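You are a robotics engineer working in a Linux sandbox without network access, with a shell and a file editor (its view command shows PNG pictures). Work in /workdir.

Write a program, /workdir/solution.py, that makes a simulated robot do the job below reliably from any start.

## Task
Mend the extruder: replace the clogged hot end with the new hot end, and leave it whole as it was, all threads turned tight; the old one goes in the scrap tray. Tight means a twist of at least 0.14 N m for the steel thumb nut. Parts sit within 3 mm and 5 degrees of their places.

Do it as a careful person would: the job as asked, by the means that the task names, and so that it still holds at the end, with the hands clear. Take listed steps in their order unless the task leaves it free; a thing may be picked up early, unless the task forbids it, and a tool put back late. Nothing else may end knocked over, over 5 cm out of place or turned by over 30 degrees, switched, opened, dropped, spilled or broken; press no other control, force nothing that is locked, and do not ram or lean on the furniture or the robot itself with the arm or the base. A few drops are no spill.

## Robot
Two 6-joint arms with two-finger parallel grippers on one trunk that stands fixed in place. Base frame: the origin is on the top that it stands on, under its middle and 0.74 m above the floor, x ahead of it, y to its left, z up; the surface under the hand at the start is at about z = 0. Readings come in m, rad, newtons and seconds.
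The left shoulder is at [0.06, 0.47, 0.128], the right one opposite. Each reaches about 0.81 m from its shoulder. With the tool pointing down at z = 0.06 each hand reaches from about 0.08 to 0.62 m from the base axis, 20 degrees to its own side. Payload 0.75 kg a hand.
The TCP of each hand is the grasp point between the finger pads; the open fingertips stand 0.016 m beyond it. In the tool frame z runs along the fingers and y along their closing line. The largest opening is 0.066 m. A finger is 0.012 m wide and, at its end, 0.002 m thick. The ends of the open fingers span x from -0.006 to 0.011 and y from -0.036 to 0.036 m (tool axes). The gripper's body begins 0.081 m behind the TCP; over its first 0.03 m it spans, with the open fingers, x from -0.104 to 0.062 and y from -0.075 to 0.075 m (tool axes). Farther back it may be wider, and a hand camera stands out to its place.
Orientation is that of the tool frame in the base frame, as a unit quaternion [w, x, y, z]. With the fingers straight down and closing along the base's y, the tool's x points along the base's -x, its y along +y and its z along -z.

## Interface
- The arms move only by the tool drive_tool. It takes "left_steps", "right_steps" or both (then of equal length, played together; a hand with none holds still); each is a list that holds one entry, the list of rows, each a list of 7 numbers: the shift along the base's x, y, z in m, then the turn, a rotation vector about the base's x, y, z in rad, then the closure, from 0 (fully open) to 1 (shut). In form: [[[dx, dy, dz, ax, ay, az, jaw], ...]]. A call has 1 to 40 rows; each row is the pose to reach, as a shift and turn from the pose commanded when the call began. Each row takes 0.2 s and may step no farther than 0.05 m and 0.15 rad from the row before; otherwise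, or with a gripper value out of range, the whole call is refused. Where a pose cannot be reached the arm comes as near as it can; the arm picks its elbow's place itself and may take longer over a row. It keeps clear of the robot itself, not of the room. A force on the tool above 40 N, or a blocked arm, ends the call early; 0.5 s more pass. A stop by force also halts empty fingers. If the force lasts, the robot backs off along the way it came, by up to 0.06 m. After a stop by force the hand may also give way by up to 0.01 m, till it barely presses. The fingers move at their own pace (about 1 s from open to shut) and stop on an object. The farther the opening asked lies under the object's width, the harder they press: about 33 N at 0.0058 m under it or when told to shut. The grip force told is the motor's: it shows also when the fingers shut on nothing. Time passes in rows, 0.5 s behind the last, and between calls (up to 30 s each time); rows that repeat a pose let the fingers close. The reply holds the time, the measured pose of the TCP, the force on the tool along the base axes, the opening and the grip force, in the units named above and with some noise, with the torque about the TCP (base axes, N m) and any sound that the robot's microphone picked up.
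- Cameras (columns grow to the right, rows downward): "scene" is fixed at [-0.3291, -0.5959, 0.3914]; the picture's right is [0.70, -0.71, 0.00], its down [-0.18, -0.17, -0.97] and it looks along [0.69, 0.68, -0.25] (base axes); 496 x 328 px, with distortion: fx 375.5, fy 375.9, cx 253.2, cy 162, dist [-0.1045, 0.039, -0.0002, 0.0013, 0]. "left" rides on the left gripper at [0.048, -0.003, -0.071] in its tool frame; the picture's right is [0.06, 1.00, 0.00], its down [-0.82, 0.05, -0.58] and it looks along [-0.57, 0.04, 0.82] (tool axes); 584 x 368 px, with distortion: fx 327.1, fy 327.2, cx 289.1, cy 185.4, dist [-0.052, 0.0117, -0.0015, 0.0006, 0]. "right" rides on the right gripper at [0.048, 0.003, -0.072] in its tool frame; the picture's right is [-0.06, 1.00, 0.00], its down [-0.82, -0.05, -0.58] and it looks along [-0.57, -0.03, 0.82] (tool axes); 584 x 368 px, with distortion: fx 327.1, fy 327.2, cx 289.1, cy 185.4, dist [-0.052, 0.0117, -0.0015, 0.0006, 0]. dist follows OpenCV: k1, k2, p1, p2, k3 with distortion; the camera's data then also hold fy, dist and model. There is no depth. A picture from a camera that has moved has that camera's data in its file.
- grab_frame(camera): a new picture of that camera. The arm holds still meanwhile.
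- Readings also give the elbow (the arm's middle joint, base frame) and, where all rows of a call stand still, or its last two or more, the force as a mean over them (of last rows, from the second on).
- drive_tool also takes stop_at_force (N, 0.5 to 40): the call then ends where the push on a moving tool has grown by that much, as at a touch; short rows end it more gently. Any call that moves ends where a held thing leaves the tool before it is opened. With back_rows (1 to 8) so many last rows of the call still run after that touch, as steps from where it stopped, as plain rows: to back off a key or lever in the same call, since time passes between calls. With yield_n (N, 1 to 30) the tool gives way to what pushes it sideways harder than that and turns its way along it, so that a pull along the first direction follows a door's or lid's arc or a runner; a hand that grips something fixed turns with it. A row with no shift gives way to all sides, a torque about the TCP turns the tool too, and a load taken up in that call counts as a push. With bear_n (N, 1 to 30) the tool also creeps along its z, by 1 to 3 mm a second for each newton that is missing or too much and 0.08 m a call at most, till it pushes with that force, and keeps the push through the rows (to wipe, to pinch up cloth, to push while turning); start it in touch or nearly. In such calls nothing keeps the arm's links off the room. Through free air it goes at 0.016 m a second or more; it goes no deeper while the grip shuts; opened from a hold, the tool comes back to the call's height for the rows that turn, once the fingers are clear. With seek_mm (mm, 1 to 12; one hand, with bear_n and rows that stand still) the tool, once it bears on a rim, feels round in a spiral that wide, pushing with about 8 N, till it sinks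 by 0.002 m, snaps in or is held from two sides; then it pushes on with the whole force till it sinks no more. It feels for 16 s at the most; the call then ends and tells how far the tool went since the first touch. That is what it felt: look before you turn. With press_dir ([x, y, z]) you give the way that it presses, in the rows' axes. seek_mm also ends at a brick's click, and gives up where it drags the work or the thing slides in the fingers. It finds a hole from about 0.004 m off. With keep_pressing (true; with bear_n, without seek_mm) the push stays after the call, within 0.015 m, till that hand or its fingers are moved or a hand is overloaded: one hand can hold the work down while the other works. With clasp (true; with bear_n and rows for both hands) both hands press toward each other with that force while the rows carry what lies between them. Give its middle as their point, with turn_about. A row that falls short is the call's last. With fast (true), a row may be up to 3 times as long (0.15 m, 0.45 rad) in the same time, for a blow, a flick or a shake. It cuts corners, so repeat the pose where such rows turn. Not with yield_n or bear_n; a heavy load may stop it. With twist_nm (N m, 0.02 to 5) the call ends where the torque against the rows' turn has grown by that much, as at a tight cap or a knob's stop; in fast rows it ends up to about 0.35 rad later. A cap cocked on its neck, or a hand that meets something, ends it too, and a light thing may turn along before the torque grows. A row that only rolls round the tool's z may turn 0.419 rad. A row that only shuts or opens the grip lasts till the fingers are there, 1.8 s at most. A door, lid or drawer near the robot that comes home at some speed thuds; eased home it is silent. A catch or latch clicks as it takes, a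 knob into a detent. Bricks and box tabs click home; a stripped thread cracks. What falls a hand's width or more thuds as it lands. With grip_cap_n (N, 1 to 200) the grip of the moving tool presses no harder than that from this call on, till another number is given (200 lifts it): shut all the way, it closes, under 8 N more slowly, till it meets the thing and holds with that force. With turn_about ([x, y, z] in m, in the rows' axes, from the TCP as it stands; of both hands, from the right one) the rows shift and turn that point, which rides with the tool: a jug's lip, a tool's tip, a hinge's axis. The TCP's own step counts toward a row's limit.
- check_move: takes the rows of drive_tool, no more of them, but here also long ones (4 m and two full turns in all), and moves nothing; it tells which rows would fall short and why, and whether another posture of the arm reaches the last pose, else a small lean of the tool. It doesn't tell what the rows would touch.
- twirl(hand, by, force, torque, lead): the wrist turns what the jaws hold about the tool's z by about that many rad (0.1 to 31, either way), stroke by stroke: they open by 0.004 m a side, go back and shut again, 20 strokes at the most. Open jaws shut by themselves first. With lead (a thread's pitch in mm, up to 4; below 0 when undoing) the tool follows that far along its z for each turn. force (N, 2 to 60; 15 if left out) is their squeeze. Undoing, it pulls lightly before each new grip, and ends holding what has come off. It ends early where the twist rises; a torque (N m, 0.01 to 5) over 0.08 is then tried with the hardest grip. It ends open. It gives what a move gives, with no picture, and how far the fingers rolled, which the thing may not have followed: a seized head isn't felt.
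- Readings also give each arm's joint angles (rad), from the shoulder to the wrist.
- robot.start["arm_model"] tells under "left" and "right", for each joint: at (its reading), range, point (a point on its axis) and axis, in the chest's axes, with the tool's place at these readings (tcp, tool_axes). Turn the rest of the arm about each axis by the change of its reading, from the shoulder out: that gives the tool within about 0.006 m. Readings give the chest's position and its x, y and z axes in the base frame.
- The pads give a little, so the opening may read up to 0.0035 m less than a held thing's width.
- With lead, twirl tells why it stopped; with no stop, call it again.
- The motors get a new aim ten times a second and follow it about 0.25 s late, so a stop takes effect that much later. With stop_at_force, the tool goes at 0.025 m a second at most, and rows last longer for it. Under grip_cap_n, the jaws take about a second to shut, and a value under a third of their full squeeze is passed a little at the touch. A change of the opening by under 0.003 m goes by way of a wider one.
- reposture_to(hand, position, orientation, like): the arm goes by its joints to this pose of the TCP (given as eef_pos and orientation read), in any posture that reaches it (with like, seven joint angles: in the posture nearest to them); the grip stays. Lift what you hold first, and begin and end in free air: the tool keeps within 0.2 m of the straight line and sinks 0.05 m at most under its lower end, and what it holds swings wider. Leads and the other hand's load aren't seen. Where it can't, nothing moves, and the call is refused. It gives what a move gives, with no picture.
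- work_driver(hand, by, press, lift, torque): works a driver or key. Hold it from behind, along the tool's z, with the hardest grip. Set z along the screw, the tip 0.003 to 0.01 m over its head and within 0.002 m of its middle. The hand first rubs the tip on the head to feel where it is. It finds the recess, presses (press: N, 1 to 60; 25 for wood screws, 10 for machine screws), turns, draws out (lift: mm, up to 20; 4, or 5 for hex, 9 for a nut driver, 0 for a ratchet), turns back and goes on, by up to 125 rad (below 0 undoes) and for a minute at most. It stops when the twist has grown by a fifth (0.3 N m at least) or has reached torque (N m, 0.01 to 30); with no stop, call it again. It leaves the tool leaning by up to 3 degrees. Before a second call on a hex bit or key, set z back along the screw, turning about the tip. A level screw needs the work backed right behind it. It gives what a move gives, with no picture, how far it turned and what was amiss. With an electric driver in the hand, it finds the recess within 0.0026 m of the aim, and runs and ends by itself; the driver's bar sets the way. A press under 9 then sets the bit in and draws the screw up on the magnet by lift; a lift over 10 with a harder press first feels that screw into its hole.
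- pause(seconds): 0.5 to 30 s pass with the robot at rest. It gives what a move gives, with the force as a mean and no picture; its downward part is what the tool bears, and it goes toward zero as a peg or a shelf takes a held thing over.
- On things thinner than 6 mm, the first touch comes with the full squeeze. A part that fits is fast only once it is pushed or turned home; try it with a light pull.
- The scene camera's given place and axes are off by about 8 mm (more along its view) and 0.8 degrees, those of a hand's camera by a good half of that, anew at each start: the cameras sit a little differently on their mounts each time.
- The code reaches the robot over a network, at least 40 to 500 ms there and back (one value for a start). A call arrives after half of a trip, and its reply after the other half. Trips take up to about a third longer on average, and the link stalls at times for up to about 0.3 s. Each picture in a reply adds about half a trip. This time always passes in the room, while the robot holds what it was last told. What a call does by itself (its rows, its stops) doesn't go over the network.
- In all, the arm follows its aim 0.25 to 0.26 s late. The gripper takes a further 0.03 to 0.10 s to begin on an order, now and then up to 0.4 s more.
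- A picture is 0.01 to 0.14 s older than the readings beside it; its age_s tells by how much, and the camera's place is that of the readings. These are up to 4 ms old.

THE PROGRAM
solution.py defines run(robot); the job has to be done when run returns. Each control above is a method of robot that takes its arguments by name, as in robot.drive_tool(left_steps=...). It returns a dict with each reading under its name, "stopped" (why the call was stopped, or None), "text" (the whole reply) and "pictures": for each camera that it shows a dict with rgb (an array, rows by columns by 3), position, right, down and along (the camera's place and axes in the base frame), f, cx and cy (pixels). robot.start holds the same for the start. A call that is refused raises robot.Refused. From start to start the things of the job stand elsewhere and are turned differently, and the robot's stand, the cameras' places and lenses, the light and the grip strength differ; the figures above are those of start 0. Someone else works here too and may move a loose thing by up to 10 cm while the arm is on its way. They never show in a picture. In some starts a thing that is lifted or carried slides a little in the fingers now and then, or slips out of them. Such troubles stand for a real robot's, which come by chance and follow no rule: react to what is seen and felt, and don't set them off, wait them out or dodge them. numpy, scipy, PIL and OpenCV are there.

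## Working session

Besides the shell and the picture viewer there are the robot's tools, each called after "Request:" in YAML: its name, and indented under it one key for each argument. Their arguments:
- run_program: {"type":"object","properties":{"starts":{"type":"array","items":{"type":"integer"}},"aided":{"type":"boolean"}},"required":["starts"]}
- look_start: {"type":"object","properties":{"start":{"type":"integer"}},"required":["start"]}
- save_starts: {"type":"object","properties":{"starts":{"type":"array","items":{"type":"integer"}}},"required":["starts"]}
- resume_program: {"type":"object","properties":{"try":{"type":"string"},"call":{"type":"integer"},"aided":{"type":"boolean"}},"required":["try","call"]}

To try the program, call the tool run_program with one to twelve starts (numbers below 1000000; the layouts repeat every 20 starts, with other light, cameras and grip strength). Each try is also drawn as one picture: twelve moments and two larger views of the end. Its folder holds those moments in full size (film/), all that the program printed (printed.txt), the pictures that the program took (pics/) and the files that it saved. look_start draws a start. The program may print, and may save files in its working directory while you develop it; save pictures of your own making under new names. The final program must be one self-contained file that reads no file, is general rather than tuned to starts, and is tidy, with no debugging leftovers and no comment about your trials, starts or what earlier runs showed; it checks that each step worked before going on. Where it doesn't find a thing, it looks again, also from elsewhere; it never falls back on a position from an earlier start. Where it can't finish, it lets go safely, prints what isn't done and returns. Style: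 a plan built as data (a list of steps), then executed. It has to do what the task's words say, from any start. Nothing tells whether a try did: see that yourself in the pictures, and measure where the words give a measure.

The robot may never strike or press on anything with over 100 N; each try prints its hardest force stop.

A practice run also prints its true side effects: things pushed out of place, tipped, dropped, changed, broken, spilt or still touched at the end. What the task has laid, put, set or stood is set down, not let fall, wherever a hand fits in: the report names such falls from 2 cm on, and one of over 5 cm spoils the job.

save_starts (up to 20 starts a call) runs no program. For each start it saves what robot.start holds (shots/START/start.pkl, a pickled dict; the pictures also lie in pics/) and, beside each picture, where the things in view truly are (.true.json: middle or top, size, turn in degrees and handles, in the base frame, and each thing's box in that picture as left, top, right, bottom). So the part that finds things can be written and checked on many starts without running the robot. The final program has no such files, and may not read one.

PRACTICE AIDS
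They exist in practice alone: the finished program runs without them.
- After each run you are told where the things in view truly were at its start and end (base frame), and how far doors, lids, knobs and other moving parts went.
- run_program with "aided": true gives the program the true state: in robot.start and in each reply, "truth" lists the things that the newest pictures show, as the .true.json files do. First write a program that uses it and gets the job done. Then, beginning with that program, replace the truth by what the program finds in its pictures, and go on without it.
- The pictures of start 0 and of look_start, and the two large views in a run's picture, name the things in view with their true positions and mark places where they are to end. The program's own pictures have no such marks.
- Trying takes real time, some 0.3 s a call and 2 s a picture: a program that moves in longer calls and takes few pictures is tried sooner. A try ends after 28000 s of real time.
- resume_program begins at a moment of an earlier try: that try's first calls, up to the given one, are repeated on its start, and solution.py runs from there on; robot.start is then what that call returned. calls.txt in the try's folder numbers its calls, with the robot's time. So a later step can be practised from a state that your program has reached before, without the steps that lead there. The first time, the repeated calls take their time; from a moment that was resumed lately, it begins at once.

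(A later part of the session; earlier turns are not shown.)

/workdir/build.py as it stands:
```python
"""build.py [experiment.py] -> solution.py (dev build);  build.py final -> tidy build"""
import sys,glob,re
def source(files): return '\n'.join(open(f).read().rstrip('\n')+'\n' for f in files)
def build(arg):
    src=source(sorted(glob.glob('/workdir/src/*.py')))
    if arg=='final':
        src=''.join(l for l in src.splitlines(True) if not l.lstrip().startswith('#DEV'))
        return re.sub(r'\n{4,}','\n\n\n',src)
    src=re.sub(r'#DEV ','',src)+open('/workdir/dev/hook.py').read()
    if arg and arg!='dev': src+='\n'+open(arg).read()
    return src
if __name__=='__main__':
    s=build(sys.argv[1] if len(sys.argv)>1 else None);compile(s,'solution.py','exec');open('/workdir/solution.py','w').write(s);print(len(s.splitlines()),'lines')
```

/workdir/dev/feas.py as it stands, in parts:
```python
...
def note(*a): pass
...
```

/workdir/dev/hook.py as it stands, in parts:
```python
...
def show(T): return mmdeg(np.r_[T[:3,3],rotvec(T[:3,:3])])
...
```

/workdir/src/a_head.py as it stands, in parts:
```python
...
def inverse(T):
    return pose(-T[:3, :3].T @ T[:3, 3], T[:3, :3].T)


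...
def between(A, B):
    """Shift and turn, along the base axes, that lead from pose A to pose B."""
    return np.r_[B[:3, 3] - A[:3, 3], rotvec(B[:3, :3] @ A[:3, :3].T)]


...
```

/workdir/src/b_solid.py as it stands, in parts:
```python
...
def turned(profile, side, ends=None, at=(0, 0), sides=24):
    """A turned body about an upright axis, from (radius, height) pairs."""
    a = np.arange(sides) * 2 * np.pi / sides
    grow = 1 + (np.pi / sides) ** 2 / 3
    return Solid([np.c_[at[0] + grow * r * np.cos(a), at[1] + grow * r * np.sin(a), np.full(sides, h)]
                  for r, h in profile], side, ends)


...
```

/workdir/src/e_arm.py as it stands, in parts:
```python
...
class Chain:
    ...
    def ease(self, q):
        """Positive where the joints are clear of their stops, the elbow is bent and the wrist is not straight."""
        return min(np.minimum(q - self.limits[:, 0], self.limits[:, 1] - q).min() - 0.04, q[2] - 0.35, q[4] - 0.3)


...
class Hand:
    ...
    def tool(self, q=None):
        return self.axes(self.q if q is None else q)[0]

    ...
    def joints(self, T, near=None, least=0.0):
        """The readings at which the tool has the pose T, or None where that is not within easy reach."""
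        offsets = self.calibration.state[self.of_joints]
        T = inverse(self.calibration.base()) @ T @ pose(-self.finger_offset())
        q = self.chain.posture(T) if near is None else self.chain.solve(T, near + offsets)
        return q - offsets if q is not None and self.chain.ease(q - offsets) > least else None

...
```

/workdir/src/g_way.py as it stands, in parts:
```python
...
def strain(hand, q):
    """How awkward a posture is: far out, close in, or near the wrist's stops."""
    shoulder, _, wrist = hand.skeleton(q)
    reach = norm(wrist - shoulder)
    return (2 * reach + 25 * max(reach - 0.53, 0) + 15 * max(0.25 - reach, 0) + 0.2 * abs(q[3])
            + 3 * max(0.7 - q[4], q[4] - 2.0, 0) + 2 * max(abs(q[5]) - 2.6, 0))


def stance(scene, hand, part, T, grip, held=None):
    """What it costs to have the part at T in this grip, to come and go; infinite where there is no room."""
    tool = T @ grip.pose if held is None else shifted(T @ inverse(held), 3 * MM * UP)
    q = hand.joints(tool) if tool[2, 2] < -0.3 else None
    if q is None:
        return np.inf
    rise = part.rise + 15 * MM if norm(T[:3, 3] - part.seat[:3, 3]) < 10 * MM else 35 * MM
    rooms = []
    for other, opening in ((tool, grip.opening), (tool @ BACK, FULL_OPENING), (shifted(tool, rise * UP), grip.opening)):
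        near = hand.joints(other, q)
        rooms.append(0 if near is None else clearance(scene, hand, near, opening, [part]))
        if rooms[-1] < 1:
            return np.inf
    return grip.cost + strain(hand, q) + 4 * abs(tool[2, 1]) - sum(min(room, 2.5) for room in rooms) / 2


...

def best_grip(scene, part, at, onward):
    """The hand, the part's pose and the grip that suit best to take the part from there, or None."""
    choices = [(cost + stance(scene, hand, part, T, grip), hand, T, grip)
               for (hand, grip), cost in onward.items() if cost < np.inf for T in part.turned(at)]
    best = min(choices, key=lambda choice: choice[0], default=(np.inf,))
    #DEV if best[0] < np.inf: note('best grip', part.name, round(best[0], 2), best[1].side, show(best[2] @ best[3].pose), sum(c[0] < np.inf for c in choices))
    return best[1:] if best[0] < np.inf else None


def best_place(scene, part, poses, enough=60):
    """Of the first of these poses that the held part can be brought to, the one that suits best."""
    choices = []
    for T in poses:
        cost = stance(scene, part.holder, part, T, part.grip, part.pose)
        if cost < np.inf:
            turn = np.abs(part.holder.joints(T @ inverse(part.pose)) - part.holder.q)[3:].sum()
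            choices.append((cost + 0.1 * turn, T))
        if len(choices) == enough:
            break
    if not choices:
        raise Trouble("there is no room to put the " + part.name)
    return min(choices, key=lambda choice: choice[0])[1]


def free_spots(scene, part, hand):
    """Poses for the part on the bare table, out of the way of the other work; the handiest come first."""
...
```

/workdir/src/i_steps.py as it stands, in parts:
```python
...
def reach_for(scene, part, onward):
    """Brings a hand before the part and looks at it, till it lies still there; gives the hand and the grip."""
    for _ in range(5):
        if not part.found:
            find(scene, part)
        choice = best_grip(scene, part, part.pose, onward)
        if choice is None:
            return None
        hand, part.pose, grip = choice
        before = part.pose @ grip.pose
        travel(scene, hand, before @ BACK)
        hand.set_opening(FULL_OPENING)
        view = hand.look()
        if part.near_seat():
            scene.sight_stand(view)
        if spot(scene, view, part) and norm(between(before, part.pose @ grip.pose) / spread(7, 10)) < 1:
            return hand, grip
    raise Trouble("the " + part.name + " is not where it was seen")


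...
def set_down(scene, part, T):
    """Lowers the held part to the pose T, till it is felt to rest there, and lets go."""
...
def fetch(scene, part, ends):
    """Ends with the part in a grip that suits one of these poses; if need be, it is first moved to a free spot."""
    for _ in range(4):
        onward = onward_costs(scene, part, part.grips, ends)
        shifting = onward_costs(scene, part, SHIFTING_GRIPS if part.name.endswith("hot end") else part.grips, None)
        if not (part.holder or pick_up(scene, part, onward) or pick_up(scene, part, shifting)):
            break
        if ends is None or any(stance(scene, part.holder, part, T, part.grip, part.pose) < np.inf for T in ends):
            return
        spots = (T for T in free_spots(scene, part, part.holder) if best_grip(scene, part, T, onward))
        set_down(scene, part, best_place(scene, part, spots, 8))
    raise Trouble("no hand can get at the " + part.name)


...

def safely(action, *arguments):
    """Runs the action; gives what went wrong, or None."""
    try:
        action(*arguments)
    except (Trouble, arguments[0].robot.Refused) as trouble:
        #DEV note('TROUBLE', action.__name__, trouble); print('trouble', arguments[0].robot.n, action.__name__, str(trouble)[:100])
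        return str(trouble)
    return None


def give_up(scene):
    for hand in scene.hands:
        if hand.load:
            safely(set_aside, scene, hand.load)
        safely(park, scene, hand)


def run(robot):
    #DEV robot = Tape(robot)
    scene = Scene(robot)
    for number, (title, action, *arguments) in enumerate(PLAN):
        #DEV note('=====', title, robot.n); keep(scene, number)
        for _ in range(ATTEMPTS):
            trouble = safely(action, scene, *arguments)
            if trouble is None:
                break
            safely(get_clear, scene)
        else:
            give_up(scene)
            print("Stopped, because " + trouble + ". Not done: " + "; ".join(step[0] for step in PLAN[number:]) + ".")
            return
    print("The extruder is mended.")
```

View /workdir/pics/m.png

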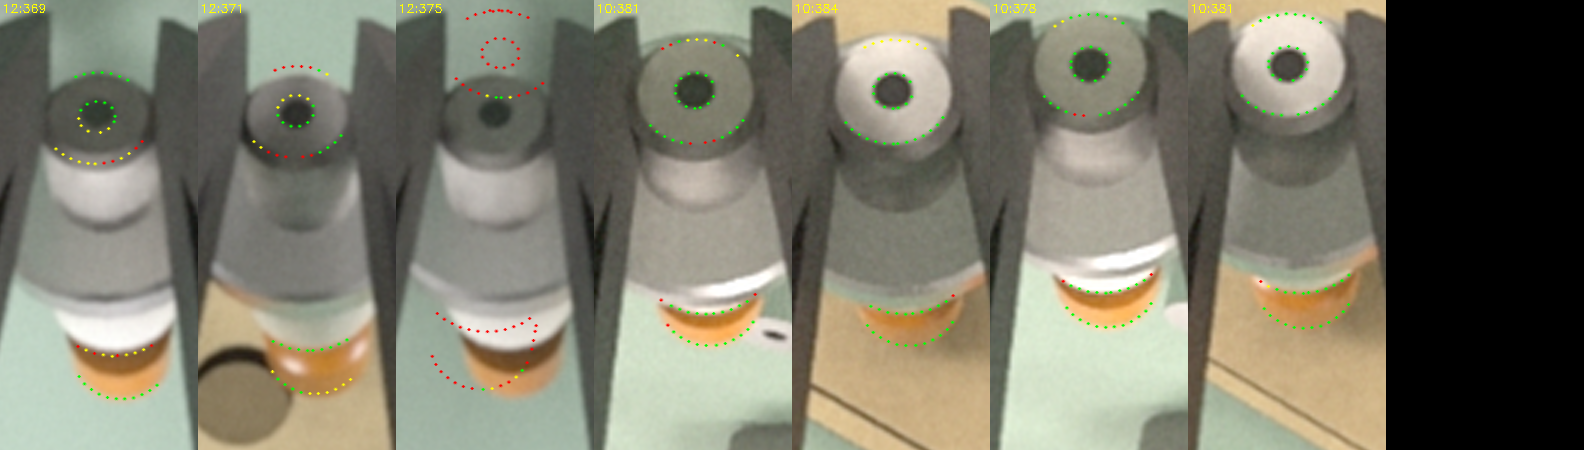

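```bash
cd /workdir && for r in 018_start4 018_start10; do echo $r; sed -n '/===== screw on the right/,$p' runs/$r/log.txt | grep -v "settle\|creep\|^match\|^stand" | awk '/twist [-0-9]/{printf "%s ", $3; next} /drive/{ if ($0 ~ /twist_nm/) {print "\n  stroke", $1, $(NF-0), substr($0,index($0,"Tz"),60)}; next} /pic/{next} {print}' | cut -c1-200 | grep -v '^$'; done
```

```text
018_start4
===== screw on the right nut 969
best grip right nut -4.71 right [-138.42 -121.12   17.55  -89.79 -155.78    0.1 ] 40
travel right [-138.25 -121.16   62.55] (21, np.float64(0.306))
in hand right nut [-0.51  0.15  0.24 -0.03  0.39 -0.05]
travel right [  0.05 -52.64 143.75] (55, np.float64(0.167))
in hand right nut [-0.64  0.03  0.14  0.06 -0.54 -0.11]
in hand right nut [-0.52  0.01  0.03  0.   -0.42 -0.22]
enter right nut (0, 0) [ 0.92 -0.66  4.52 -0.92  0.54  0.  ]
pull 7.7
  stroke #1013 33.5 Tz 0.01 w 0.0186 33.5  
  stroke #1018 33.3 Tz 0.07 w 0.0188 33.3  
  stroke #1023 33.4 Tz 0.01 w 0.0186 33.4  
  stroke #1027 32.7 Tz 0.02 w 0.0184 32.7  
  stroke #1033 32.8 Tz 0.03 w 0.0188 32.8  
  stroke #1038 32.8 Tz 0.03 w 0.0184 32.8  
  stroke #1043 one'] Tz -0.13 w 0.0184 33.1 stopped in row 3 (right hand): the to
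0.147 0.073 0.126 0.122 0.132 0.2 0.14 0.073 0.031 0.1 0.115 0.122 0.202 0.142 0.085 0.067 0.138 0.099 0.133 0.191 0.168 0.123 0.058 0.112 0.162 tightened right nut 0.202 3
off seat right nut [ 0.15 -0.1   0.49  0.01  0.43 -0.  ]
===== screw on the left nut 1089
best grip left nut -4.7 left [-118.57  137.6    17.14    0.1  -179.95    0.82] 14
travel left [-118.54  138.01   62.14] (19, np.float64(0.304))
in hand left nut [-0.24 -0.2  -0.04 -0.32  0.32  0.08]
travel left [  2.4   54.17 143.48] (17, np.float64(0.143))
in hand left nut [-0.33 -0.18 -0.07 -0.22 -0.25  0.09]
in hand left nut [-0.33 -0.19 -0.08 -0.17 -0.31  0.1 ]
enter left nut (0, 0) [ 0.01 -0.62  7.31  1.08  0.41 -0.  ]
in hand left nut [-0.36 -0.19 -0.06 -0.23 -0.33  0.15]
enter left nut (0, 0) [ 0.36  0.62  7.61  0.82  0.39 -0.  ]
in hand left nut [-0.41 -0.18 -0.03 -0.2  -0.5   0.17]
enter left nut (1.3, 0) [ 1.25  0.1   7.38  0.63  0.69 -0.  ]
in hand left nut [-0.44 -0.2  -0.02 -0.18 -0.55  0.18]
enter left nut (-1.3, 0) [-1.17  0.24  7.55  0.75  0.26 -0.  ]
in hand left nut [-0.41 -0.19 -0.07 -0.11 -0.66  0.2 ]
enter left nut (0, 1.3) [-0.15  1.38  7.48  0.76  0.27 -0.  ]
in hand left nut [-0.39 -0.21 -0.15 -0.01 -0.69  0.2 ]
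enter left nut (0, -1.3) [ 0.55 -1.12  7.35  0.62  0.18 -0.  ]
in hand left nut [-0.37 -0.21 -0.19  0.06 -0.71  0.17]
enter left nut (1.8, 1.8) [ 1.61  2.11  4.37  0.95  0.62 -0.  ]
pull 7.9
  stroke #1190 32.8 Tz 0.03 w 0.0184 32.8  
  stroke #1194 32.8 Tz 0.02 w 0.0186 32.8  
  stroke #1199 33.4 Tz -0.03 w 0.0184 33.4  
  stroke #1204 32.9 Tz 0.04 w 0.0186 32.9  
  stroke #1209 32.8 Tz 0.07 w 0.0186 32.8  
  stroke #1214 32.9 Tz 0.03 w 0.0184 32.9  
  stroke #1219 one'] Tz -0.07 w 0.0186 33.1 stopped in row 10 (left hand): the to
0.153 0.127 0.063 0.153 0.201 0.213 0.219 0.161 0.186 0.101 0.294 tightened left nut 0.294 1
off seat left nut [ 0.15  0.12 -0.47  0.06  0.07 -0.  ]
===== take the hands away 1241
018_start10
===== screw on the right nut 499
best grip right nut -4.86 right [-143.07 -118.61   18.02 -177.94  -23.87   -0.03] 40
travel right [-143.04 -118.97   63.02] (21, np.float64(0.306))
in hand right nut [-0.62  0.09 -0.39 -0.13 -0.51  0.28]
travel right [ -0.04 -52.77 143.1 ] (19, np.float64(0.168))
in hand right nut [-0.74  0.14 -0.11 -0.28 -0.68  0.3 ]
in hand right nut [-1.05  0.09  0.22 -0.04 -1.21  0.32]
enter right nut (0, 0) [ 0.11 -0.45  6.72 -0.9   0.38  0.  ]
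in hand right nut [-0.86  0.12  0.05 -0.12 -0.96  0.33]
enter right nut (0, 0) [-0.26 -1.55  4.08 -1.15  0.49  0.  ]
pull 8.0
  stroke #542 32.7 Tz 0.0 w 0.0189 32.7  
  stroke #547 33.0 Tz 0.01 w 0.0186 33.0  
  stroke #552 33.4 Tz -0.02 w 0.0186 33.4  
  stroke #556 32.9 Tz 0.0 w 0.0189 32.9  
  stroke #560 33.0 Tz 0.01 w 0.0186 33.0  
  stroke #565 33.0 Tz 0.07 w 0.0186 33.0  
  stroke #571 one'] Tz -0.08 w 0.0186 33.6 stopped in row 3 (right hand): the to
0.07 0.099 0.08 0.046 0.104 0.127 0.139 0.091 0.043 0.01 0.1 0.157 0.147 0.069 0.144 0.05 0.085 0.013 0.031 0.029 0.05 0.018 0.009 0.044 0.033 0.056 0.1 0.114 0.13 0.088 0.036 0.036 0.1 0.072 0.113 0.
off seat right nut [-0.09  0.49 -0.5   0.74  0.03 -0.  ]
TROUBLE put_on_nut the right nut is not tight
travel right [ -0.35 -53.11 154.  ] (22, np.float64(0.179))
  stroke #659 one'] Tz -0.14 w 0.0189 32.8 stopped in row 2 (right hand): the to
0.186 0.128 0.14 0.189 0.176 0.127 0.039 0.075 0.155 0.169 0.132 0.079 0.155 0.157 0.135 0.177 0.138 0.092 0.139 0.179 0.141 0.053 0.086 0.153 0.139 tightened right nut 0.189 3
off seat right nut [ 0.01  0.13 -0.01  0.21 -0.17  0.  ]
===== screw on the left nut 702
best grip left nut -4.84 left [-157.62   97.48   17.79    0.28 -179.7     0.83] 19
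travel left [-157.38   97.9    62.79] (21, np.float64(0.307))
in hand left nut [-0.53  0.15 -0.05 -0.46 -0.05  0.27]
travel left [  2.72  53.99 143.46] (18, np.float64(0.145))
in hand left nut [-0.41  0.07 -0.39 -0.65 -0.06  0.1 ]
in hand left nut [-0.3   0.07 -0.51 -0.6   0.23 -0.04]
enter left nut (0, 0) [-0.45  0.16  7.67  0.55  0.53 -0.  ]
in hand left nut [-0.15  0.06 -0.68 -0.52  0.55 -0.21]
enter left nut (0, 0) [ 0.21  0.92  7.6   0.96  0.34 -0.  ]
in hand left nut [-0.08  0.05 -0.76 -0.45  0.71 -0.31]
enter left nut (1.3, 0) [ 1.7   0.63  4.37  0.88  0.85 -0.  ]
pull 7.9
  stroke #772 33.0 Tz 0.04 w 0.0186 33.0  
  stroke #777 33.4 Tz 0.02 w 0.0186 33.4  
  stroke #782 33.1 Tz 0.04 w 0.0186 33.1  
  stroke #786 33.2 Tz 0.04 w 0.0186 33.2  
  stroke #791 33.1 Tz 0.0 w 0.0186 33.1  
  stroke #796 33.3 Tz 0.03 w 0.0186 33.3  
  stroke #802 one'] Tz -0.22 w 0.0186 32.7 stopped in row 13 (left hand): the to
0.132 0.139 0.188 0.229 0.261 tightened left nut 0.261 1
off seat left nut [ 0.2   0.11 -0.57 -0.4   0.18  0.  ]
===== take the hands away 818
```

```bash
cd /workdir && grep -h "left the\|leaves\|held thing" runs/01[4-8]*/log.txt | cut -c1-330 | head -5; grep -h "stopped in" runs/01[4-8]*/log.txt | sed 's/.*stopped in/stopped in/' | sed 's/[0-9.]\+/N/g' | cut -c1-200 | sort | uniq -c | sort -rn | head; cat dev/x_common.py | head -40; cat dev/feas.py
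```

```text
 #352 812s drive r 1  F [-0.4, -1.7, 1.3] Tz 0.11 w 0.0 26.1 stopped in row 1 (right hand): the held thing left the tool; the commanded pose is now the measured one ['stopped in row 1 (right hand): the held thing left the tool; the commanded pose is now the measured one']
TROUBLE get_clear the right arm stopped: stopped in row 1 (right hand): the held thing left the tool; the commanded pose is now the measured one
      3 stopped in row N (right hand): the torque grew by the amount asked; the commanded pose is now the measured one']
      2 stopped in row N (left hand): the torque grew by the amount asked; the commanded pose is now the measured one']
      1 stopped in row N (right hand): the held thing left the tool; the commanded pose is now the measured one']
      1 stopped in row N (right hand): the held thing left the tool; the commanded pose is now the measured one
      1 stopped in row N (right hand): the force on the tool passed its limit at N N (the readings are from after the stop); the commanded pose is now the measured one']
      1 stopped in row N (right hand): the force on the tool passed its limit at N N (the readings are from after the stop); the commanded pose is now the measured one
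def down(x,y,z,yaw=0,tilt=(0,0,0)): return pose(np.array([x,y,z])*MM,rot(np.array(tilt)*DEG)@rot(yaw*DEG*UP)@DOWN)
def go(h,T,within=None,straight=False):
    if straight: p=h.line(T)
    else:
        q=h.joints(T);p=None if q is None else [h.q+(q-h.q)*k for k in np.linspace(0,1,2+int(np.abs(q-h.q).max()/.15))[1:]]
    if p is None: note('UNREACHABLE',h.side,show(T));return False
    h.follow(p);e=between(h.tool(),T);note('go',h.side,show(T)[:3],'err',mmdeg(e))
    if within: note('settled',mmdeg(h.settle(T,within=within)))
    return True
def park(h): go(h,h.calibration.base()@down(220,h.outward*360,300))
def calibrate(sc,h,first):
    B=sc.calibration.base()
    go(h,B@down(130,h.outward*40,280) if first else down(-50,h.outward*30,250))
    v=h.look();sc.sight_fingers(v);T=sc.spot_extruder(v)
    if first:
        I=inverse(T);sc.calibration.state[24:]=[I[0,3],I[1,3],heading(I[:3,0])];G=sc.calibration.base();h.place(v);T=G@T
    sc.sight_stand(v,T)
    for x,y,z,yaw,tilt in [(-30,20,210,0,(0,0,0)),(-10,50,210,-60,(0,0,0)),(10,50,210,-120,(0,0,0)),(-60,10,190,0,(0,-25,0)),(-20,70,200,-20,(-20,0,0)),(-20,30,190,40,(0,0,0)),(-20,40,170,0,(0,0,0))]:
        s=h.outward
        if go(h,down(x,s*y,z,s*yaw,(s*tilt[0],tilt[1],0))):
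            v=h.look();sc.sight_fingers(v);sc.sight_stand(v)
    st=sc.calibration.state;note('cal',h.side,(st[h.first:h.first+6]/DEG),mmdeg(st[h.first+6:h.first+12]),'base',st[24:26]/MM,st[26]/DEG)
def twirl(h,**kw):
    o=h.read(h.robot.twirl(hand=h.side,**kw));h.aim=h.q;note('after twirl',show(h.tool()@pose(axes=DOWN)));return o

def where(h): return show(h.tool()@pose(axes=DOWN))
def roll(h,by,rise=0.,**kw):
    n=int(abs(by)/.4)+1;a0=h.aim.copy();up=np.linalg.solve(h.rates(np.zeros(3)),[0,0,rise,0,0,0]);up[5]=0
    d=np.zeros(6);d[5]=by*np.sign(h.rates(np.zeros(3))[5,5])
    ok=h.send([a0+(d+up)*k/n for k in range(1,n+1)],[h.closure]*n,**kw);note('rolled',where(h),'q6 lag',round((h.aim-h.q)[5],3));return ok
def pull(h,dz):
    d=np.zeros(6);d[1]=dz/h.rates(np.zeros(3))[2,1];z=h.tool()[2,3];a=h.aim
    h.send([a+d+np.sign(d)*PLAY]*2,[h.closure]*2);r=(h.tool()[2,3]-z)/MM;note('pull',round(r,2),where(h));return r,a

PAD=np.array([2.5,.72,14.])*MM
def at(h,x,y,z,q6,p=PAD):
    q=h.joints(down(x,y,z+14));T=down(x,y,z,-(q6-q[5])/DEG);return shifted(T,T[:3,3]-carry(T,p))
def pad(h,p=PAD): return np.r_[carry(h.tool(),p)/MM,where(h)[3:]].round(2)
def unscrew(sc,h,y):
    h.set_opening(.026)
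exec(open('/workdir/dev/env.py').read())
import json,sys
_n=note
def note(*a): pass
def layout(s):
    th={}
    for c in ['scene','left','right']:
        for t in json.load(open(f'/workdir/shots/{s}/pics/000_{c}.true.json'))['things']: th.setdefault(t['name'],t)
    st=pickle.load(open(f'/workdir/shots/{s}/start.pkl','rb'));sc=Scene(Fake(st));S=np.array(th['motor unit']['centre'])*[1,1,0]
    sc.take_frame(pose(S));B=sc.calibration.base()
    def at(t,yaw=0,z=0): return B@pose([*t['centre'][:2],z],rot([0,0,(t['yaw']+yaw)*DEG]))
    sc.rack.pose=place_mm(30,-220,0);sc.tray.pose=at(th.get('scrap tray') or dict(centre=[.2,.3],yaw=-90));sc.rack.found=sc.tray.found=True
    if 'extruder leaflet' in th: sc.things.append(Thing('leaflet',leaflet((-210,210)),at(th['extruder leaflet'],90)@place_mm(-LEAFLET_DEPTH/2,0,0)))
    p=sc.parts['new hot end']
    if 'new hot end' in th:
        t=th['new hot end'];T=place_mm(0,0,0,t['yaw']+90)@p.rests[0];p.pose=shifted(T,carry(B,t['centre'])*[1,1,0]-carry(T,p.middle)*[1,1,0]+(t['centre'][2]-.011)*UP);p.found=True
    c=CELLS.reshape(-1,3);b=carry(inverse(B),c)
    bare=(b[:,0]>-.15)&(b[:,0]<.68)&(np.abs(b[:,1])<.6)&(np.linalg.norm(b[:,:2]-[.55,-.49],axis=1)>.12)
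    for t in sc.things:
        if t.pose is not None: bare&=t.gap(c+2*MM*UP,.02)>0
    sc.room=cv2.distanceTransform(bare.reshape(241,241).astype(np.uint8),cv2.DIST_L2,5)*CELL
    for h in sc.hands: h.q=h.joints(overhead(sc,h,250,400,310))
    return sc
def go(sc,h,T,tag):
    q=h.joints(T);ok=q is not None and route(sc,h,q) is not None
    if not ok: print(' NOROUTE',tag,end='')
    if q is not None: h.q=q
def pick(sc,p,on):
    c=best_grip(sc,p,p.pose,on)
    if not c: return False
    h,p.pose,g=c;T=p.pose@g.pose;h.opening=FULL_OPENING;go(sc,h,T@BACK,'pick');h.q=h.joints(T,h.q);rise=p.rise+8*MM if p.near_seat() else .022;take_hold(h,p,g);h.opening=g.width;h.q=h.joints(shifted(T,rise*UP),h.q);return True
def put(sc,p,T,up=.018):
    h=p.holder;go(sc,h,shifted(T,up*UP)@inverse(p.pose),'put');h.q=h.joints(T@inverse(p.pose),h.q);h.let_go();h.opening=FULL_OPENING;h.q=h.joints(h.tool()@BACK,h.q)
    print(' %s:%s(%d,%d)'%(p.name[:5],h.side[0],*(p.centre()[:2]/MM)),end='')
    go(sc,h,overhead(sc,h,250,400,310),'park')
def get(sc,p,ends):
    for _ in range(3):
        on=onward_costs(sc,p,p.grips,ends)
        if not pick(sc,p,on) and not pick(sc,p,onward_costs(sc,p,SHIFTING_GRIPS if p.name.endswith('hot end') else p.grips,None)): raise Trouble('no hand '+p.name)
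        if ends is None or any(stance(sc,p.holder,p,T,p.grip,p.pose)<np.inf for T in ends): return
        print(' shift',end='');put(sc,p,best_place(sc,p,(T for T in free_spots(sc,p,p.holder) if best_grip(sc,p,T,on)),8))
def whole(s):
    sc=layout(s);P=sc.parts;t=time.time();print(s,end='')
    try:
        for n in ('right nut','left nut'):
            p=P[n];h=nut_hand(sc,p);go(sc,h,round_nut(h,p,38*MM,STROKE/2),'nut');h.q=h.joints(round_nut(h,p,0,-STROKE/2));p.pose=h.tool()@inverse(p.grips[0].pose);take_hold(h,p,p.grips[0]);h.opening=.019;h.q=h.joints(shifted(h.tool(),.028*UP),h.q);put(sc,p,best_place(sc,p,free_spots(sc,p,h),16))
        for n in ('motor unit','clamp plate'):
            p=P[n];get(sc,p,None);put(sc,p,best_place(sc,p,free_spots(sc,p,p.holder),16))
        p=P['clogged hot end'];get(sc,p,list(places_in_tray(sc,p)));put(sc,p,best_place(sc,p,places_in_tray(sc,p)),.05)
        for n in ('new hot end','clamp plate','motor unit','right nut','left nut'):
            p=P[n]
            if p.pose is None: print(' (no hot end)',end='');continue
            get(sc,p,p.turned(p.seat)[::6 if 'nut' in n else 1]);put(sc,p,best_place(sc,p,p.turned(p.seat)),p.rise+.018);p.pose=p.seat
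    except Trouble as e: print(' FAIL',e,end='')
    print(' %.0fs'%(time.time()-t),flush=True)
if __name__=='__main__':
    for s in sys.argv[1:]: whole(int(s))
```

```bash
cd /workdir && cat > dev/e1.py <<'E'
import sys;sys.path.insert(0,'dev');from ed import *
between('g_way','def best_grip(','def best_place(','''def grip_choices(scene, part, at, onward):
    """The ways to take the part from there, the best first: each a hand, the part's pose and a grip."""
    choices = [(cost + stance(scene, hand, part, T, grip), hand, T, grip)
               for (hand, grip), cost in onward.items() if cost < np.inf for T in part.turned(at)]
    return [choice[1:] for choice in sorted(choices, key=lambda choice: choice[0]) if choice[0] < np.inf]


''')
sub('i_steps','''        choice = best_grip(scene, part, part.pose, onward)
        if choice is None:
            return None
        hand, part.pose, grip = choice
''','''        choices = grip_choices(scene, part, part.pose, onward)
        if not choices:
            return None
        hand, part.pose, grip = choices[0]
        #DEV note('best grip', part.name, hand.side, show(part.pose @ grip.pose), len(choices))
''')
sub('i_steps','''        spots = (T for T in free_spots(scene, part, part.holder) if best_grip(scene, part, T, onward))
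        set_down(scene, part, best_place(scene, part, spots, 8))
''','''        spots = (T for T in free_spots(scene, part, part.holder)
                 if len(grip_choices(scene, part, T, onward)) > (5 if part.round else 0))
        set_down(scene, part, best_place(scene, part, spots, 6))
''')
between('i_steps','def safely(','def give_up(','''def safely(action, *arguments):
    """Runs the action; gives what went wrong, or None."""
    try:
        action(*arguments)
    except Exception as trouble:
        #DEV report(action, trouble, arguments[0].robot.n)
        return str(trouble)
    return None


''')
sub('i_steps','''            safely(get_clear, scene)
''','''            if safely(get_clear, scene):
                safely(get_clear, scene)
''')
E
python dev/e1.py; cat >> dev/hook.py <<'E'

def report(action,trouble,n):
    import traceback
    note('TROUBLE',action.__name__,trouble);print('trouble',n,action.__name__,str(trouble)[:90])
    if not isinstance(trouble,Trouble): note(traceback.format_exc());print('  BUG',type(trouble).__name__)
E
sed -i 's/c=best_grip(sc,p,p.pose,on)/c=grip_choices(sc,p,p.pose,on)/; s/h,p.pose,g=c;/h,p.pose,g=c[0];/; s/if best_grip(sc,p,T,on)),8/if len(grip_choices(sc,p,T,on))>(5 if p.round else 0)),6/' dev/feas.py
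python build.py dev; (OMP_NUM_THREADS=1 python dev/feas.py 0 1 2 4 5 7 9 > /tmp/f1 2>&1 &  OMP_NUM_THREADS=1 python dev/feas.py 10 11 12 13 15 16 17 19 >/tmp/f2 2>&1; wait); cat /tmp/f1 /tmp/f2 | cut -c1-260
```

```text
1942 lines
0 right:r(-140,0) left :r(-200,-40) motor:r(179,-220) clamp:r(-319,-80) clogg:l(-62,229) new h:r(-9,0) clamp:r(-2,0) motor:r(0,0) right:r(1,-52) left :r(1,51) 20s
1 right:r(-120,-120) left :l(-140,100) motor:l(-259,160) clamp:l(219,300) clogg:l(30,295) new h:r(-10,0) clamp:l(-2,0) motor:l(0,0) right:r(1,-52) left :l(1,52) 14s
2 right:r(119,-120) left :l(-99,160) motor:r(-199,-120) clamp:r(199,-400) clogg:l(24,289) new h:r(-10,0) clamp:r(-2,0) motor:r(0,0) right:r(1,-52) left :l(1,52) 16s
4 right:r(-140,-120) left :l(-120,140) motor:l(159,280) clamp:l(-259,160) clogg:l(-14,250) shift new h:l(-160,100) new h:l(-9,0) clamp:l(-2,0) motor:l(0,0) right:r(1,-52) left :l(1,52) 23s
5 right:l(-139,80) left :l(119,100) motor:l(-239,160) clamp:l(239,439) clogg:l(-86,189) shift new h:l(80,240) new h:l(-10,0) clamp:l(-2,0) motor:l(0,0) right:l(1,-51) left :l(1,52) 19s
7 right:r(-120,-40) left :r(-199,-40) motor:r(-259,-160) clamp:r(139,-419) clogg:l(0,412) new h:r(-10,0) clamp:r(-2,0) motor:r(0,0) right:r(1,-52) left :r(1,51) 13s
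9 right:r(-140,-20) left :r(-120,39) motor:r(-239,-100) clamp:r(39,-459) clogg:l(-50,412) new h:r(-10,0) clamp:r(-2,0) motor:r(0,0) right:r(1,-52) left :r(1,51) 15s
10 right:r(-140,-120) left :l(-160,100) motor:l(159,300) clamp:l(-279,160)Traceback (most recent call last):
  File "/workdir/dev/feas.py", line 57, in <module>
    for s in sys.argv[1:]: whole(int(s))
                           ~~~~~^^^^^^^^
  File "/workdir/dev/feas.py", line 49, in whole
    p=P['clogged hot end'];get(sc,p,list(places_in_tray(sc,p)));put(sc,p,best_place(sc,p,places_in_tray(sc,p)),.05)
                                                                         ~~~~~~~~~~^^^^^^^^^^^^^^^^^^^^^^^^^^^
  File "sol", line 1252, in best_place
TypeError: unsupported operand type(s) for -: 'NoneType' and 'float'
```

```bash
cd /workdir && cat > dev/e1.py <<'E'
import sys;sys.path.insert(0,'dev');from ed import *
sub('g_way','''            turn = np.abs(part.holder.joints(T @ inverse(part.pose)) - part.holder.q)[3:].sum()
            choices.append((cost + 0.1 * turn, T))
''','''            choices.append((cost, T))
''')
sub('g_way','''    return grip.cost + strain(hand, q) + 4 * abs(tool[2, 1]) - sum(min(room, 2.5) for room in rooms) / 2
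''','''    turn = 0.0 if held is None else np.abs(q - hand.q)[3:].sum()
    return grip.cost + strain(hand, q) + 0.1 * turn + 4 * abs(tool[2, 1]) - sum(min(room, 2.5) for room in rooms) / 2
''')
sub('g_way','''+ 2 * max(abs(q[5]) - 2.6, 0))''','''+ 2 * max(abs(q[5]) - 2.6, 0) + 8 * max(0.15 - hand.chain.ease(q), 0))''')
E
python dev/e1.py; python build.py dev; (OMP_NUM_THREADS=1 python dev/feas.py 10 11 12 13 > /tmp/f1 2>&1 &  OMP_NUM_THREADS=1 python dev/feas.py 15 16 17 19 0 >/tmp/f2 2>&1; wait); cat /tmp/f1 /tmp/f2 | cut -c1-260
```

```text
1942 lines
10 right:r(-140,-120) left :l(-160,100) motor:l(159,300) clamp:l(-279,160) clogg:l(-20,147) shift new h:r(-80,-200) new h:l(-10,0) clamp:l(-2,0) motor:l(0,0) right:r(1,-52) left :l(1,52) 32s
11 right:r(-120,-80) left :l(-140,100) motor:r(-239,-140) clamp:r(119,-380) clogg:l(-57,218) new h:r(-9,0) clamp:r(-2,0) motor:r(0,0) right:r(1,-52) left :l(1,52) 14s
12 right:l(79,160) left :l(-180,60) motor:l(159,260) clamp:l(-299,100) clogg:l(-42,176) new h:l(-9,0) clamp:l(-2,0) motor:l(0,0) right:l(1,-51) left :l(1,52) 18s
13 right:r(-220,-60) left :r(-80,-160) motor:r(-359,-80) clamp:r(-200,-160) clogg:l(-100,412) new h:r(-10,0) clamp:r(-2,0) motor:r(0,0) right:r(1,-52) left :r(1,51) 18s
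15 right:r(-120,-80) left :l(-120,160) motor:r(-239,-140) clamp:r(179,-240) clogg:l(44,202) shift new h:r(-100,-180) new h:r(-10,0) clamp:r(-2,0) motor:r(0,0) right:r(1,-52) left :l(1,52) 35s
16 right:r(-160,-40) left :r(-120,-100) motor:r(-279,-100) clamp:r(-80,-220) clogg:l(125,236) shift new h:r(-180,59) new h:r(-10,0) clamp:r(-2,0) motor:r(0,0) right:r(1,-52) left :r(1,51) 33s
17 right:r(-119,-80) left :l(-99,160) motor:r(-199,-180) clamp:r(239,-320) clogg:r(34,217) new h:r(-10,0) clamp:r(-2,0) motor:r(0,0) right:r(1,-52) left :l(1,52) 22s
19 right:r(-140,-40) left :r(-140,39) motor:r(-259,-80) clamp:r(-100,-200) clogg:l(108,252) new h:r(-9,0) clamp:r(-2,0) motor:r(0,0) right:r(1,-52) left :r(1,51) 14s
0 right:r(-140,0) left :r(-200,-40) motor:r(179,-220) clamp:r(-319,-80) clogg:l(-62,229) new h:r(-9,0) clamp:r(-2,0) motor:r(0,0) right:r(1,-52) left :r(1,51) 16s
```

Request:
run_program:
  starts: [32,20,27,29,33,36]

```text
start 32: the program ran to its end; ended at 1067 s after 507 calls; force stops 0; side effects: none; picture: runs/019_start32/film.png
truly, at the start (base frame, m): new hot end middle [0.135, 0.001, 0.011], turned 160.0 degrees; clamp plate middle [0.248, 0.06, 0.086], turned -90.0 degrees; motor unit middle [0.25, 0.06, 0.117], turned -90.0 degrees; steel thumb nut middle [0.252, 0.112, 0.104], turned -90.0 degrees; steel thumb nut middle [0.252, 0.008, 0.104], turned -90.0 degrees; clogged hot end middle [0.24, 0.06, 0.06], turned -90.0 degrees; scrap top [0.213, 0.258, 0.004], turned -104.0 degrees; scrap tray middle [0.213, 0.258, 0.018], turned -104.0 degrees; yellow filament spool middle [0.55, -0.44, 0.03], turned -65.0 degrees; extruder leaflet middle [0.526, -0.06, 0.133], turned -101.0 degrees
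truly, at the end (base frame, m): new hot end middle [0.241, 0.059, 0.06], turned 101.0 degrees; clamp plate middle [-0.047, 0.16, 0.006], turned -150.0 degrees; motor unit middle [0.414, 0.32, 0.025], turned -60.0 degrees; steel thumb nut middle [0.332, 0.219, 0.006], turned -156.0 degrees; clogged hot end middle [0.212, 0.24, 0.015], turned -13.0 degrees; scrap top [0.211, 0.254, 0.004], turned -103.0 degrees; scrap tray middle [0.211, 0.254, 0.018], turned -103.0 degrees; yellow filament spool middle [0.55, -0.44, 0.03], turned -65.0 degrees
trouble 351 put_on the new hot end doesn't sit right
trouble 401 put_on the new hot end doesn't sit right
trouble 453 put_on the new hot end doesn't sit right
trouble 504 put_on the new hot end doesn't sit right
Stopped, because the new hot end doesn't sit right. Not done: put in the new hot end; put on the clamp plate; put on the motor unit; screw on the right nut; screw on the left nut; take the hands away.

start 20: the program ran to its end; ended at 951 s after 452 calls; force stops 0; side effects: none; picture: runs/019_start20/film.png
truly, at the start (base frame, m): new hot end middle [0.186, -0.222, 0.011], turned 174.0 degrees; clamp plate middle [0.298, -0.09, 0.086], turned -90.0 degrees; motor unit middle [0.3, -0.09, 0.117], turned -90.0 degrees; steel thumb nut middle [0.302, -0.038, 0.104], turned -90.0 degrees; steel thumb nut middle [0.302, -0.142, 0.104], turned -90.0 degrees; clogged hot end middle [0.29, -0.09, 0.06], turned -90.0 degrees; scrap top [0.255, 0.145, 0.004], turned -72.0 degrees; scrap tray middle [0.255, 0.145, 0.018], turned -72.0 degrees; extruder leaflet middle [0.529, 0.034, 0.133], turned -88.0 degrees
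truly, at the end (base frame, m): new hot end middle [0.286, -0.096, 0.086], turned 97.0 degrees; clamp plate middle [-0.021, -0.166, 0.006], turned -30.0 degrees; motor unit middle [0.48, -0.311, 0.025], turned -120.0 degrees; steel thumb nut middle [0.101, -0.13, 0.006], turned 89.0 degrees; steel thumb nut middle [0.16, -0.092, 0.006], turned -166.0 degrees; clogged hot end middle [0.241, 0.141, 0.015], turned -10.0 degrees; scrap top [0.255, 0.144, 0.004], turned -72.0 degrees; scrap tray middle [0.255, 0.144, 0.018], turned -72.0 degrees
trouble 375 put_on the new hot end doesn't sit right
trouble 394 put_on the new hot end sticks
trouble 420 put_on the new hot end sticks
trouble 445 put_on the new hot end sticks
Stopped, because the new hot end sticks. Not done: put in the new hot end; put on the clamp plate; put on the motor unit; screw on the right nut; screw on the left nut; take the hands away.

start 27: the program ran to its end; ended at 1160 s after 565 calls; force stops 0; side effects: none; picture: runs/019_start27/film.png
truly, at the start (base frame, m): new hot end middle [0.194, -0.366, 0.014], turned -88.0 degrees; clamp plate middle [0.198, -0.09, 0.086], turned -90.0 degrees; motor unit middle [0.2, -0.09, 0.117], turned -90.0 degrees; steel thumb nut middle [0.202, -0.038, 0.104], turned -90.0 degrees; steel thumb nut middle [0.202, -0.142, 0.104], turned -90.0 degrees; scrap top [0.133, 0.088, 0.004], turned -81.0 degrees; yellow filament spool middle [0.5, -0.59, 0.03], turned -65.0 degrees; extruder leaflet middle [0.41, -0.179, 0.133], turned -91.0 degrees; purple wire reel middle [0.53, 0.75, 0.015], turned 10.0 degrees
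truly, at the end (base frame, m): clamp plate middle [0.199, -0.089, 0.086], turned -90.0 degrees; motor unit middle [0.201, -0.09, 0.117], turned -90.0 degrees; steel thumb nut middle [0.001, -0.128, 0.006], turned -135.0 degrees; steel thumb nut middle [0.202, -0.142, 0.104], turned 159.0 degrees; clogged hot end middle [0.151, 0.093, 0.015], turned 158.0 degrees; scrap top [0.133, 0.088, 0.004], turned -81.0 degrees; extruder leaflet middle [0.41, -0.179, 0.133], turned -91.0 degrees; yellow filament spool middle [0.5, -0.59, 0.03], turned -65.0 degrees; scrap tray middle [0.133, 0.088, 0.018], turned -81.0 degrees
trouble 558 put_on_nut no hand can get at the left nut
trouble 561 put_on_nut no hand can get at the left nut
trouble 562 put_on_nut no hand can get at the left nut
trouble 563 put_on_nut no hand can get at the left nut
Stopped, because no hand can get at the left nut. Not done: screw on the left nut; take the hands away.

start 29: the program ran to its end; ended at 1201 s after 525 calls; force stops 0; side effects: none; picture: runs/019_start29/film.png
truly, at the start (base frame, m): new hot end middle [0.32, -0.363, 0.011], turned 3.0 degrees; clamp plate middle [0.248, -0.09, 0.086], turned -90.0 degrees; motor unit middle [0.25, -0.09, 0.117], turned -90.0 degrees; steel thumb nut middle [0.252, -0.038, 0.104], turned -90.0 degrees; steel thumb nut middle [0.252, -0.142, 0.104], turned -90.0 degrees; scrap top [0.176, 0.153, 0.004], turned -106.0 degrees; extruder leaflet middle [0.489, -0.059, 0.133], turned -84.0 degrees
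truly, at the end (base frame, m): new hot end middle [0.24, -0.09, 0.06], turned 96.0 degrees; clamp plate middle [0.248, -0.09, 0.086], turned -90.0 degrees; motor unit middle [-0.007, -0.186, 0.025], turned 119.0 degrees; steel thumb nut middle [0.132, -0.167, 0.006], turned 174.0 degrees; steel thumb nut middle [0.111, -0.107, 0.006], turned -146.0 degrees; clogged hot end middle [0.177, 0.16, 0.015], turned 161.0 degrees; scrap top [0.176, 0.153, 0.004], turned -106.0 degrees; scrap tray middle [0.176, 0.153, 0.018], turned -106.0 degrees
trouble 408 put_on the fingers haven't got the motor unit
trouble 451 put_on the motor unit doesn't lie right in the fingers
trouble 486 put_on the motor unit doesn't lie right in the fingers
trouble 522 put_on the motor unit doesn't lie right in the fingers
Stopped, because the motor unit doesn't lie right in the fingers. Not done: put on the motor unit; screw on the right nut; screw on the left nut; take the hands away.

start 33: the program ran to its end; ended at 1484 s after 666 calls; force stops 0; side effects: none; picture: runs/019_start33/film.png
truly, at the start (base frame, m): new hot end middle [0.195, -0.082, 0.011], turned -41.0 degrees; clamp plate middle [0.298, -0.09, 0.086], turned -90.0 degrees; motor unit middle [0.3, -0.09, 0.117], turned -90.0 degrees; steel thumb nut middle [0.302, -0.038, 0.104], turned -90.0 degrees; steel thumb nut middle [0.302, -0.142, 0.104], turned -90.0 degrees; scrap top [0.298, 0.129, 0.004], turned -108.0 degrees; extruder leaflet middle [0.476, -0.193, 0.133], turned -84.0 degrees; scrap tray middle [0.298, 0.129, 0.018], turned -108.0 degrees
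truly, at the end (base frame, m): new hot end middle [0.29, -0.09, 0.06], turned 114.0 degrees; clamp plate middle [0.297, -0.09, 0.086], turned -90.0 degrees; motor unit middle [0.299, -0.09, 0.117], turned -90.0 degrees; steel thumb nut middle [0.302, -0.038, 0.104], turned 50.0 degrees; steel thumb nut middle [0.302, -0.142, 0.104], turned -151.0 degrees; clogged hot end middle [0.296, 0.106, 0.015], turned -15.0 degrees; scrap top [0.299, 0.128, 0.004], turned -108.0 degrees; extruder leaflet middle [0.476, -0.193, 0.133], turned -84.0 degrees; scrap tray middle [0.299, 0.128, 0.018], turned -108.0 degrees
The extruder is mended.

start 36: the program ran to its end; ended at 1127 s after 554 calls; force stops 0; side effects: none; picture: runs/019_start36/film.png
truly, at the start (base frame, m): new hot end middle [0.178, -0.029, 0.011], turned 43.0 degrees; clamp plate middle [0.298, -0.09, 0.086], turned -90.0 degrees; motor unit middle [0.3, -0.09, 0.117], turned -90.0 degrees; steel thumb nut middle [0.302, -0.038, 0.104], turned -90.0 degrees; steel thumb nut middle [0.302, -0.142, 0.104], turned -90.0 degrees; scrap top [0.43, 0.168, 0.004], turned -101.0 degrees; extruder leaflet middle [0.488, -0.217, 0.133], turned -102.0 degrees; scrap tray middle [0.43, 0.168, 0.018], turned -101.0 degrees
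truly, at the end (base frame, m): clamp plate middle [0.323, -0.53, 0.006], turned 150.0 degrees; motor unit middle [0.022, -0.19, 0.025], turned -60.0 degrees; clogged hot end middle [0.429, 0.146, 0.015], turned -9.0 degrees; scrap top [0.43, 0.168, 0.004], turned -101.0 degrees; extruder leaflet middle [0.489, -0.217, 0.133], turned -102.0 degrees; scrap tray middle [0.43, 0.168, 0.018], turned -101.0 degrees
trouble 377 put_on the new hot end doesn't sit right
trouble 436 put_on the new hot end doesn't sit right
trouble 496 put_on the new hot end doesn't sit right
trouble 552 put_on the new hot end doesn't sit right
Stopped, because the new hot end doesn't sit right. Not done: put in the new hot end; put on the clamp plate; put on the motor unit; screw on the right nut; screw on the left nut; take the hands away.
```

```bash
cd /workdir; for s in 32 20 36; do echo start $s; sed -n '/===== put in the new/,$p' runs/019_start$s/log.txt | grep "TROUBLE\|best grip\|in hand\|set down\|enter\|lowered\|off seat\|=====" | cut -c1-140 | head -22; done
```

```text
start 32
===== put in the new hot end 305
off seat new hot end [-97.76 -39.61 -65.99 -53.07  20.08   0.  ]
best grip new hot end left [-105.42  -25.12   27.15  133.59   85.04   -8.05] 2
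in hand new hot end [-2.6  -0.22 -0.2   0.36  0.03  0.59]
in hand new hot end [-3.14 -0.18  0.53  0.37 -0.12  0.55]
in hand new hot end [-3.43 -0.21  0.91  0.36 -0.37  0.46]
enter new hot end (0, 0) [-0.33 -1.76 50.5   1.63  0.14 -0.  ]
lowered (0, 0) [ 0.61 -1.46 -1.72 -0.48 -0.86  0.  ]
off seat new hot end [ 2.17 -0.77 -1.79  0.04  0.73 -0.  ]
TROUBLE put_on the new hot end doesn't sit right
off seat new hot end [ 2.17 -0.77 -1.79  0.04  0.73 -0.  ]
best grip new hot end left [-18.27   2.23  95.98 150.96 -20.79  80.72] 29
in hand new hot end [-1.35 -0.13 -0.74 -0.05  1.05  0.54]
in hand new hot end [-1.38 -0.11 -0.71 -0.15  1.04  0.5 ]
in hand new hot end [-1.36 -0.14 -0.74 -0.14  1.11  0.54]
enter new hot end (0, 0) [ 0.49 -0.42 52.16  1.27  0.34 -0.  ]
lowered (0, 0) [-0.68 -0.4  -2.41 -0.54 -0.47  0.  ]
off seat new hot end [ 1.25 -0.57 -1.97 -0.71  1.53  0.  ]
TROUBLE put_on the new hot end doesn't sit right
off seat new hot end [ 1.25 -0.57 -1.97 -0.71  1.53  0.  ]
best grip new hot end left [-18.95   2.61  95.91 150.99 -19.79  79.55] 30
in hand new hot end [-1.83 -0.08 -1.23  0.1   0.25 -0.14]
start 20
===== put in the new hot end 324
off seat new hot end [-101.48 -111.56  -65.89  -56.57    4.09    0.  ]
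best grip new hot end right [-110.45  -97.31   27.69  122.7   114.17  -18.17] 11
in hand new hot end [-0.09 -0.24  0.64  0.32 -0.76  0.41]
in hand new hot end [-0.2  -0.19  0.77  0.29 -1.03  0.36]
in hand new hot end [-0.39 -0.14  1.01  0.31 -1.09  0.34]
enter new hot end (0, 0) [ 0.33 -0.14 52.25 -1.8   0.41  0.  ]
lowered (0, 0) [ 0.49  1.96 -2.2   0.35 -0.21  0.  ]
off seat new hot end [ 1.88  1.11 -2.28  0.08  1.31 -0.  ]
TROUBLE put_on the new hot end doesn't sit right
off seat new hot end [ 1.88  1.11 -2.28  0.08  1.31 -0.  ]
best grip new hot end right [ -18.79    0.94   95.6  -158.78   -0.93  -83.88] 29
TROUBLE put_on the new hot end sticks
off seat new hot end [-3.57 -5.26 25.06 -0.38  4.75  0.  ]
best grip new hot end right [ -22.83   -7.81  123.55 -154.66  -18.33  -75.77] 56
TROUBLE put_on the new hot end sticks
off seat new hot end [-4.42 -6.83 25.65 -1.53  6.25  0.  ]
best grip new hot end right [ -23.26   -8.66  124.43 -157.53  -16.77  -74.42] 57
TROUBLE put_on the new hot end sticks
start 36
===== put in the new hot end 293
off seat new hot end [-98.    46.78 -66.73  42.34  37.9   -0.  ]
best grip new hot end right [-117.59   57.49   22.84  164.25  -73.41    0.51] 55
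in hand new hot end [-1.81 -0.04  0.96  0.19 -0.46  0.3 ]
in hand new hot end [-1.83  0.06  0.97  0.14 -0.53  0.3 ]
set down new hot end height -1.0
best grip new hot end right [ -95.85 -230.29   27.02  -82.46  141.4    13.28] 8
in hand new hot end [-0.22 -0.16  2.05 -0.14 -0.07  0.48]
in hand new hot end [-0.09 -0.07  1.88 -0.19 -0.01  0.25]
in hand new hot end [-0.34 -0.08  2.16 -0.19 -0.23  0.26]
enter new hot end (0, 0) [ 0.38 -0.46 49.39 -2.1   0.31  0.  ]
lowered (0, 0) [-0.36  2.04 -2.12  0.33 -0.76  0.  ]
off seat new hot end [ 1.34  0.81 -1.72 -0.05  1.26  0.  ]
TROUBLE put_on the new hot end doesn't sit right
off seat new hot end [ 1.34  0.81 -1.72 -0.05  1.26  0.  ]
best grip new hot end right [ -19.34    0.7    96.16 -158.87   -0.94  -84.02] 28
in hand new hot end [-1.39 -0.07 -0.03  0.02  1.5   0.14]
in hand new hot end [-1.39 -0.14  0.01  0.12  1.54  0.32]
in hand new hot end [-1.41 -0.14  0.02  0.11  1.51  0.32]
enter new hot end (0, 0) [ 0.46  0.72 50.7  -1.61  0.34  0.  ]
lowered (0, 0) [ 0.44  2.3  -3.2   0.58 -0.66  0.  ]
off seat new hot end [ 2.2   1.08 -2.52  0.43  1.02 -0.  ]
```

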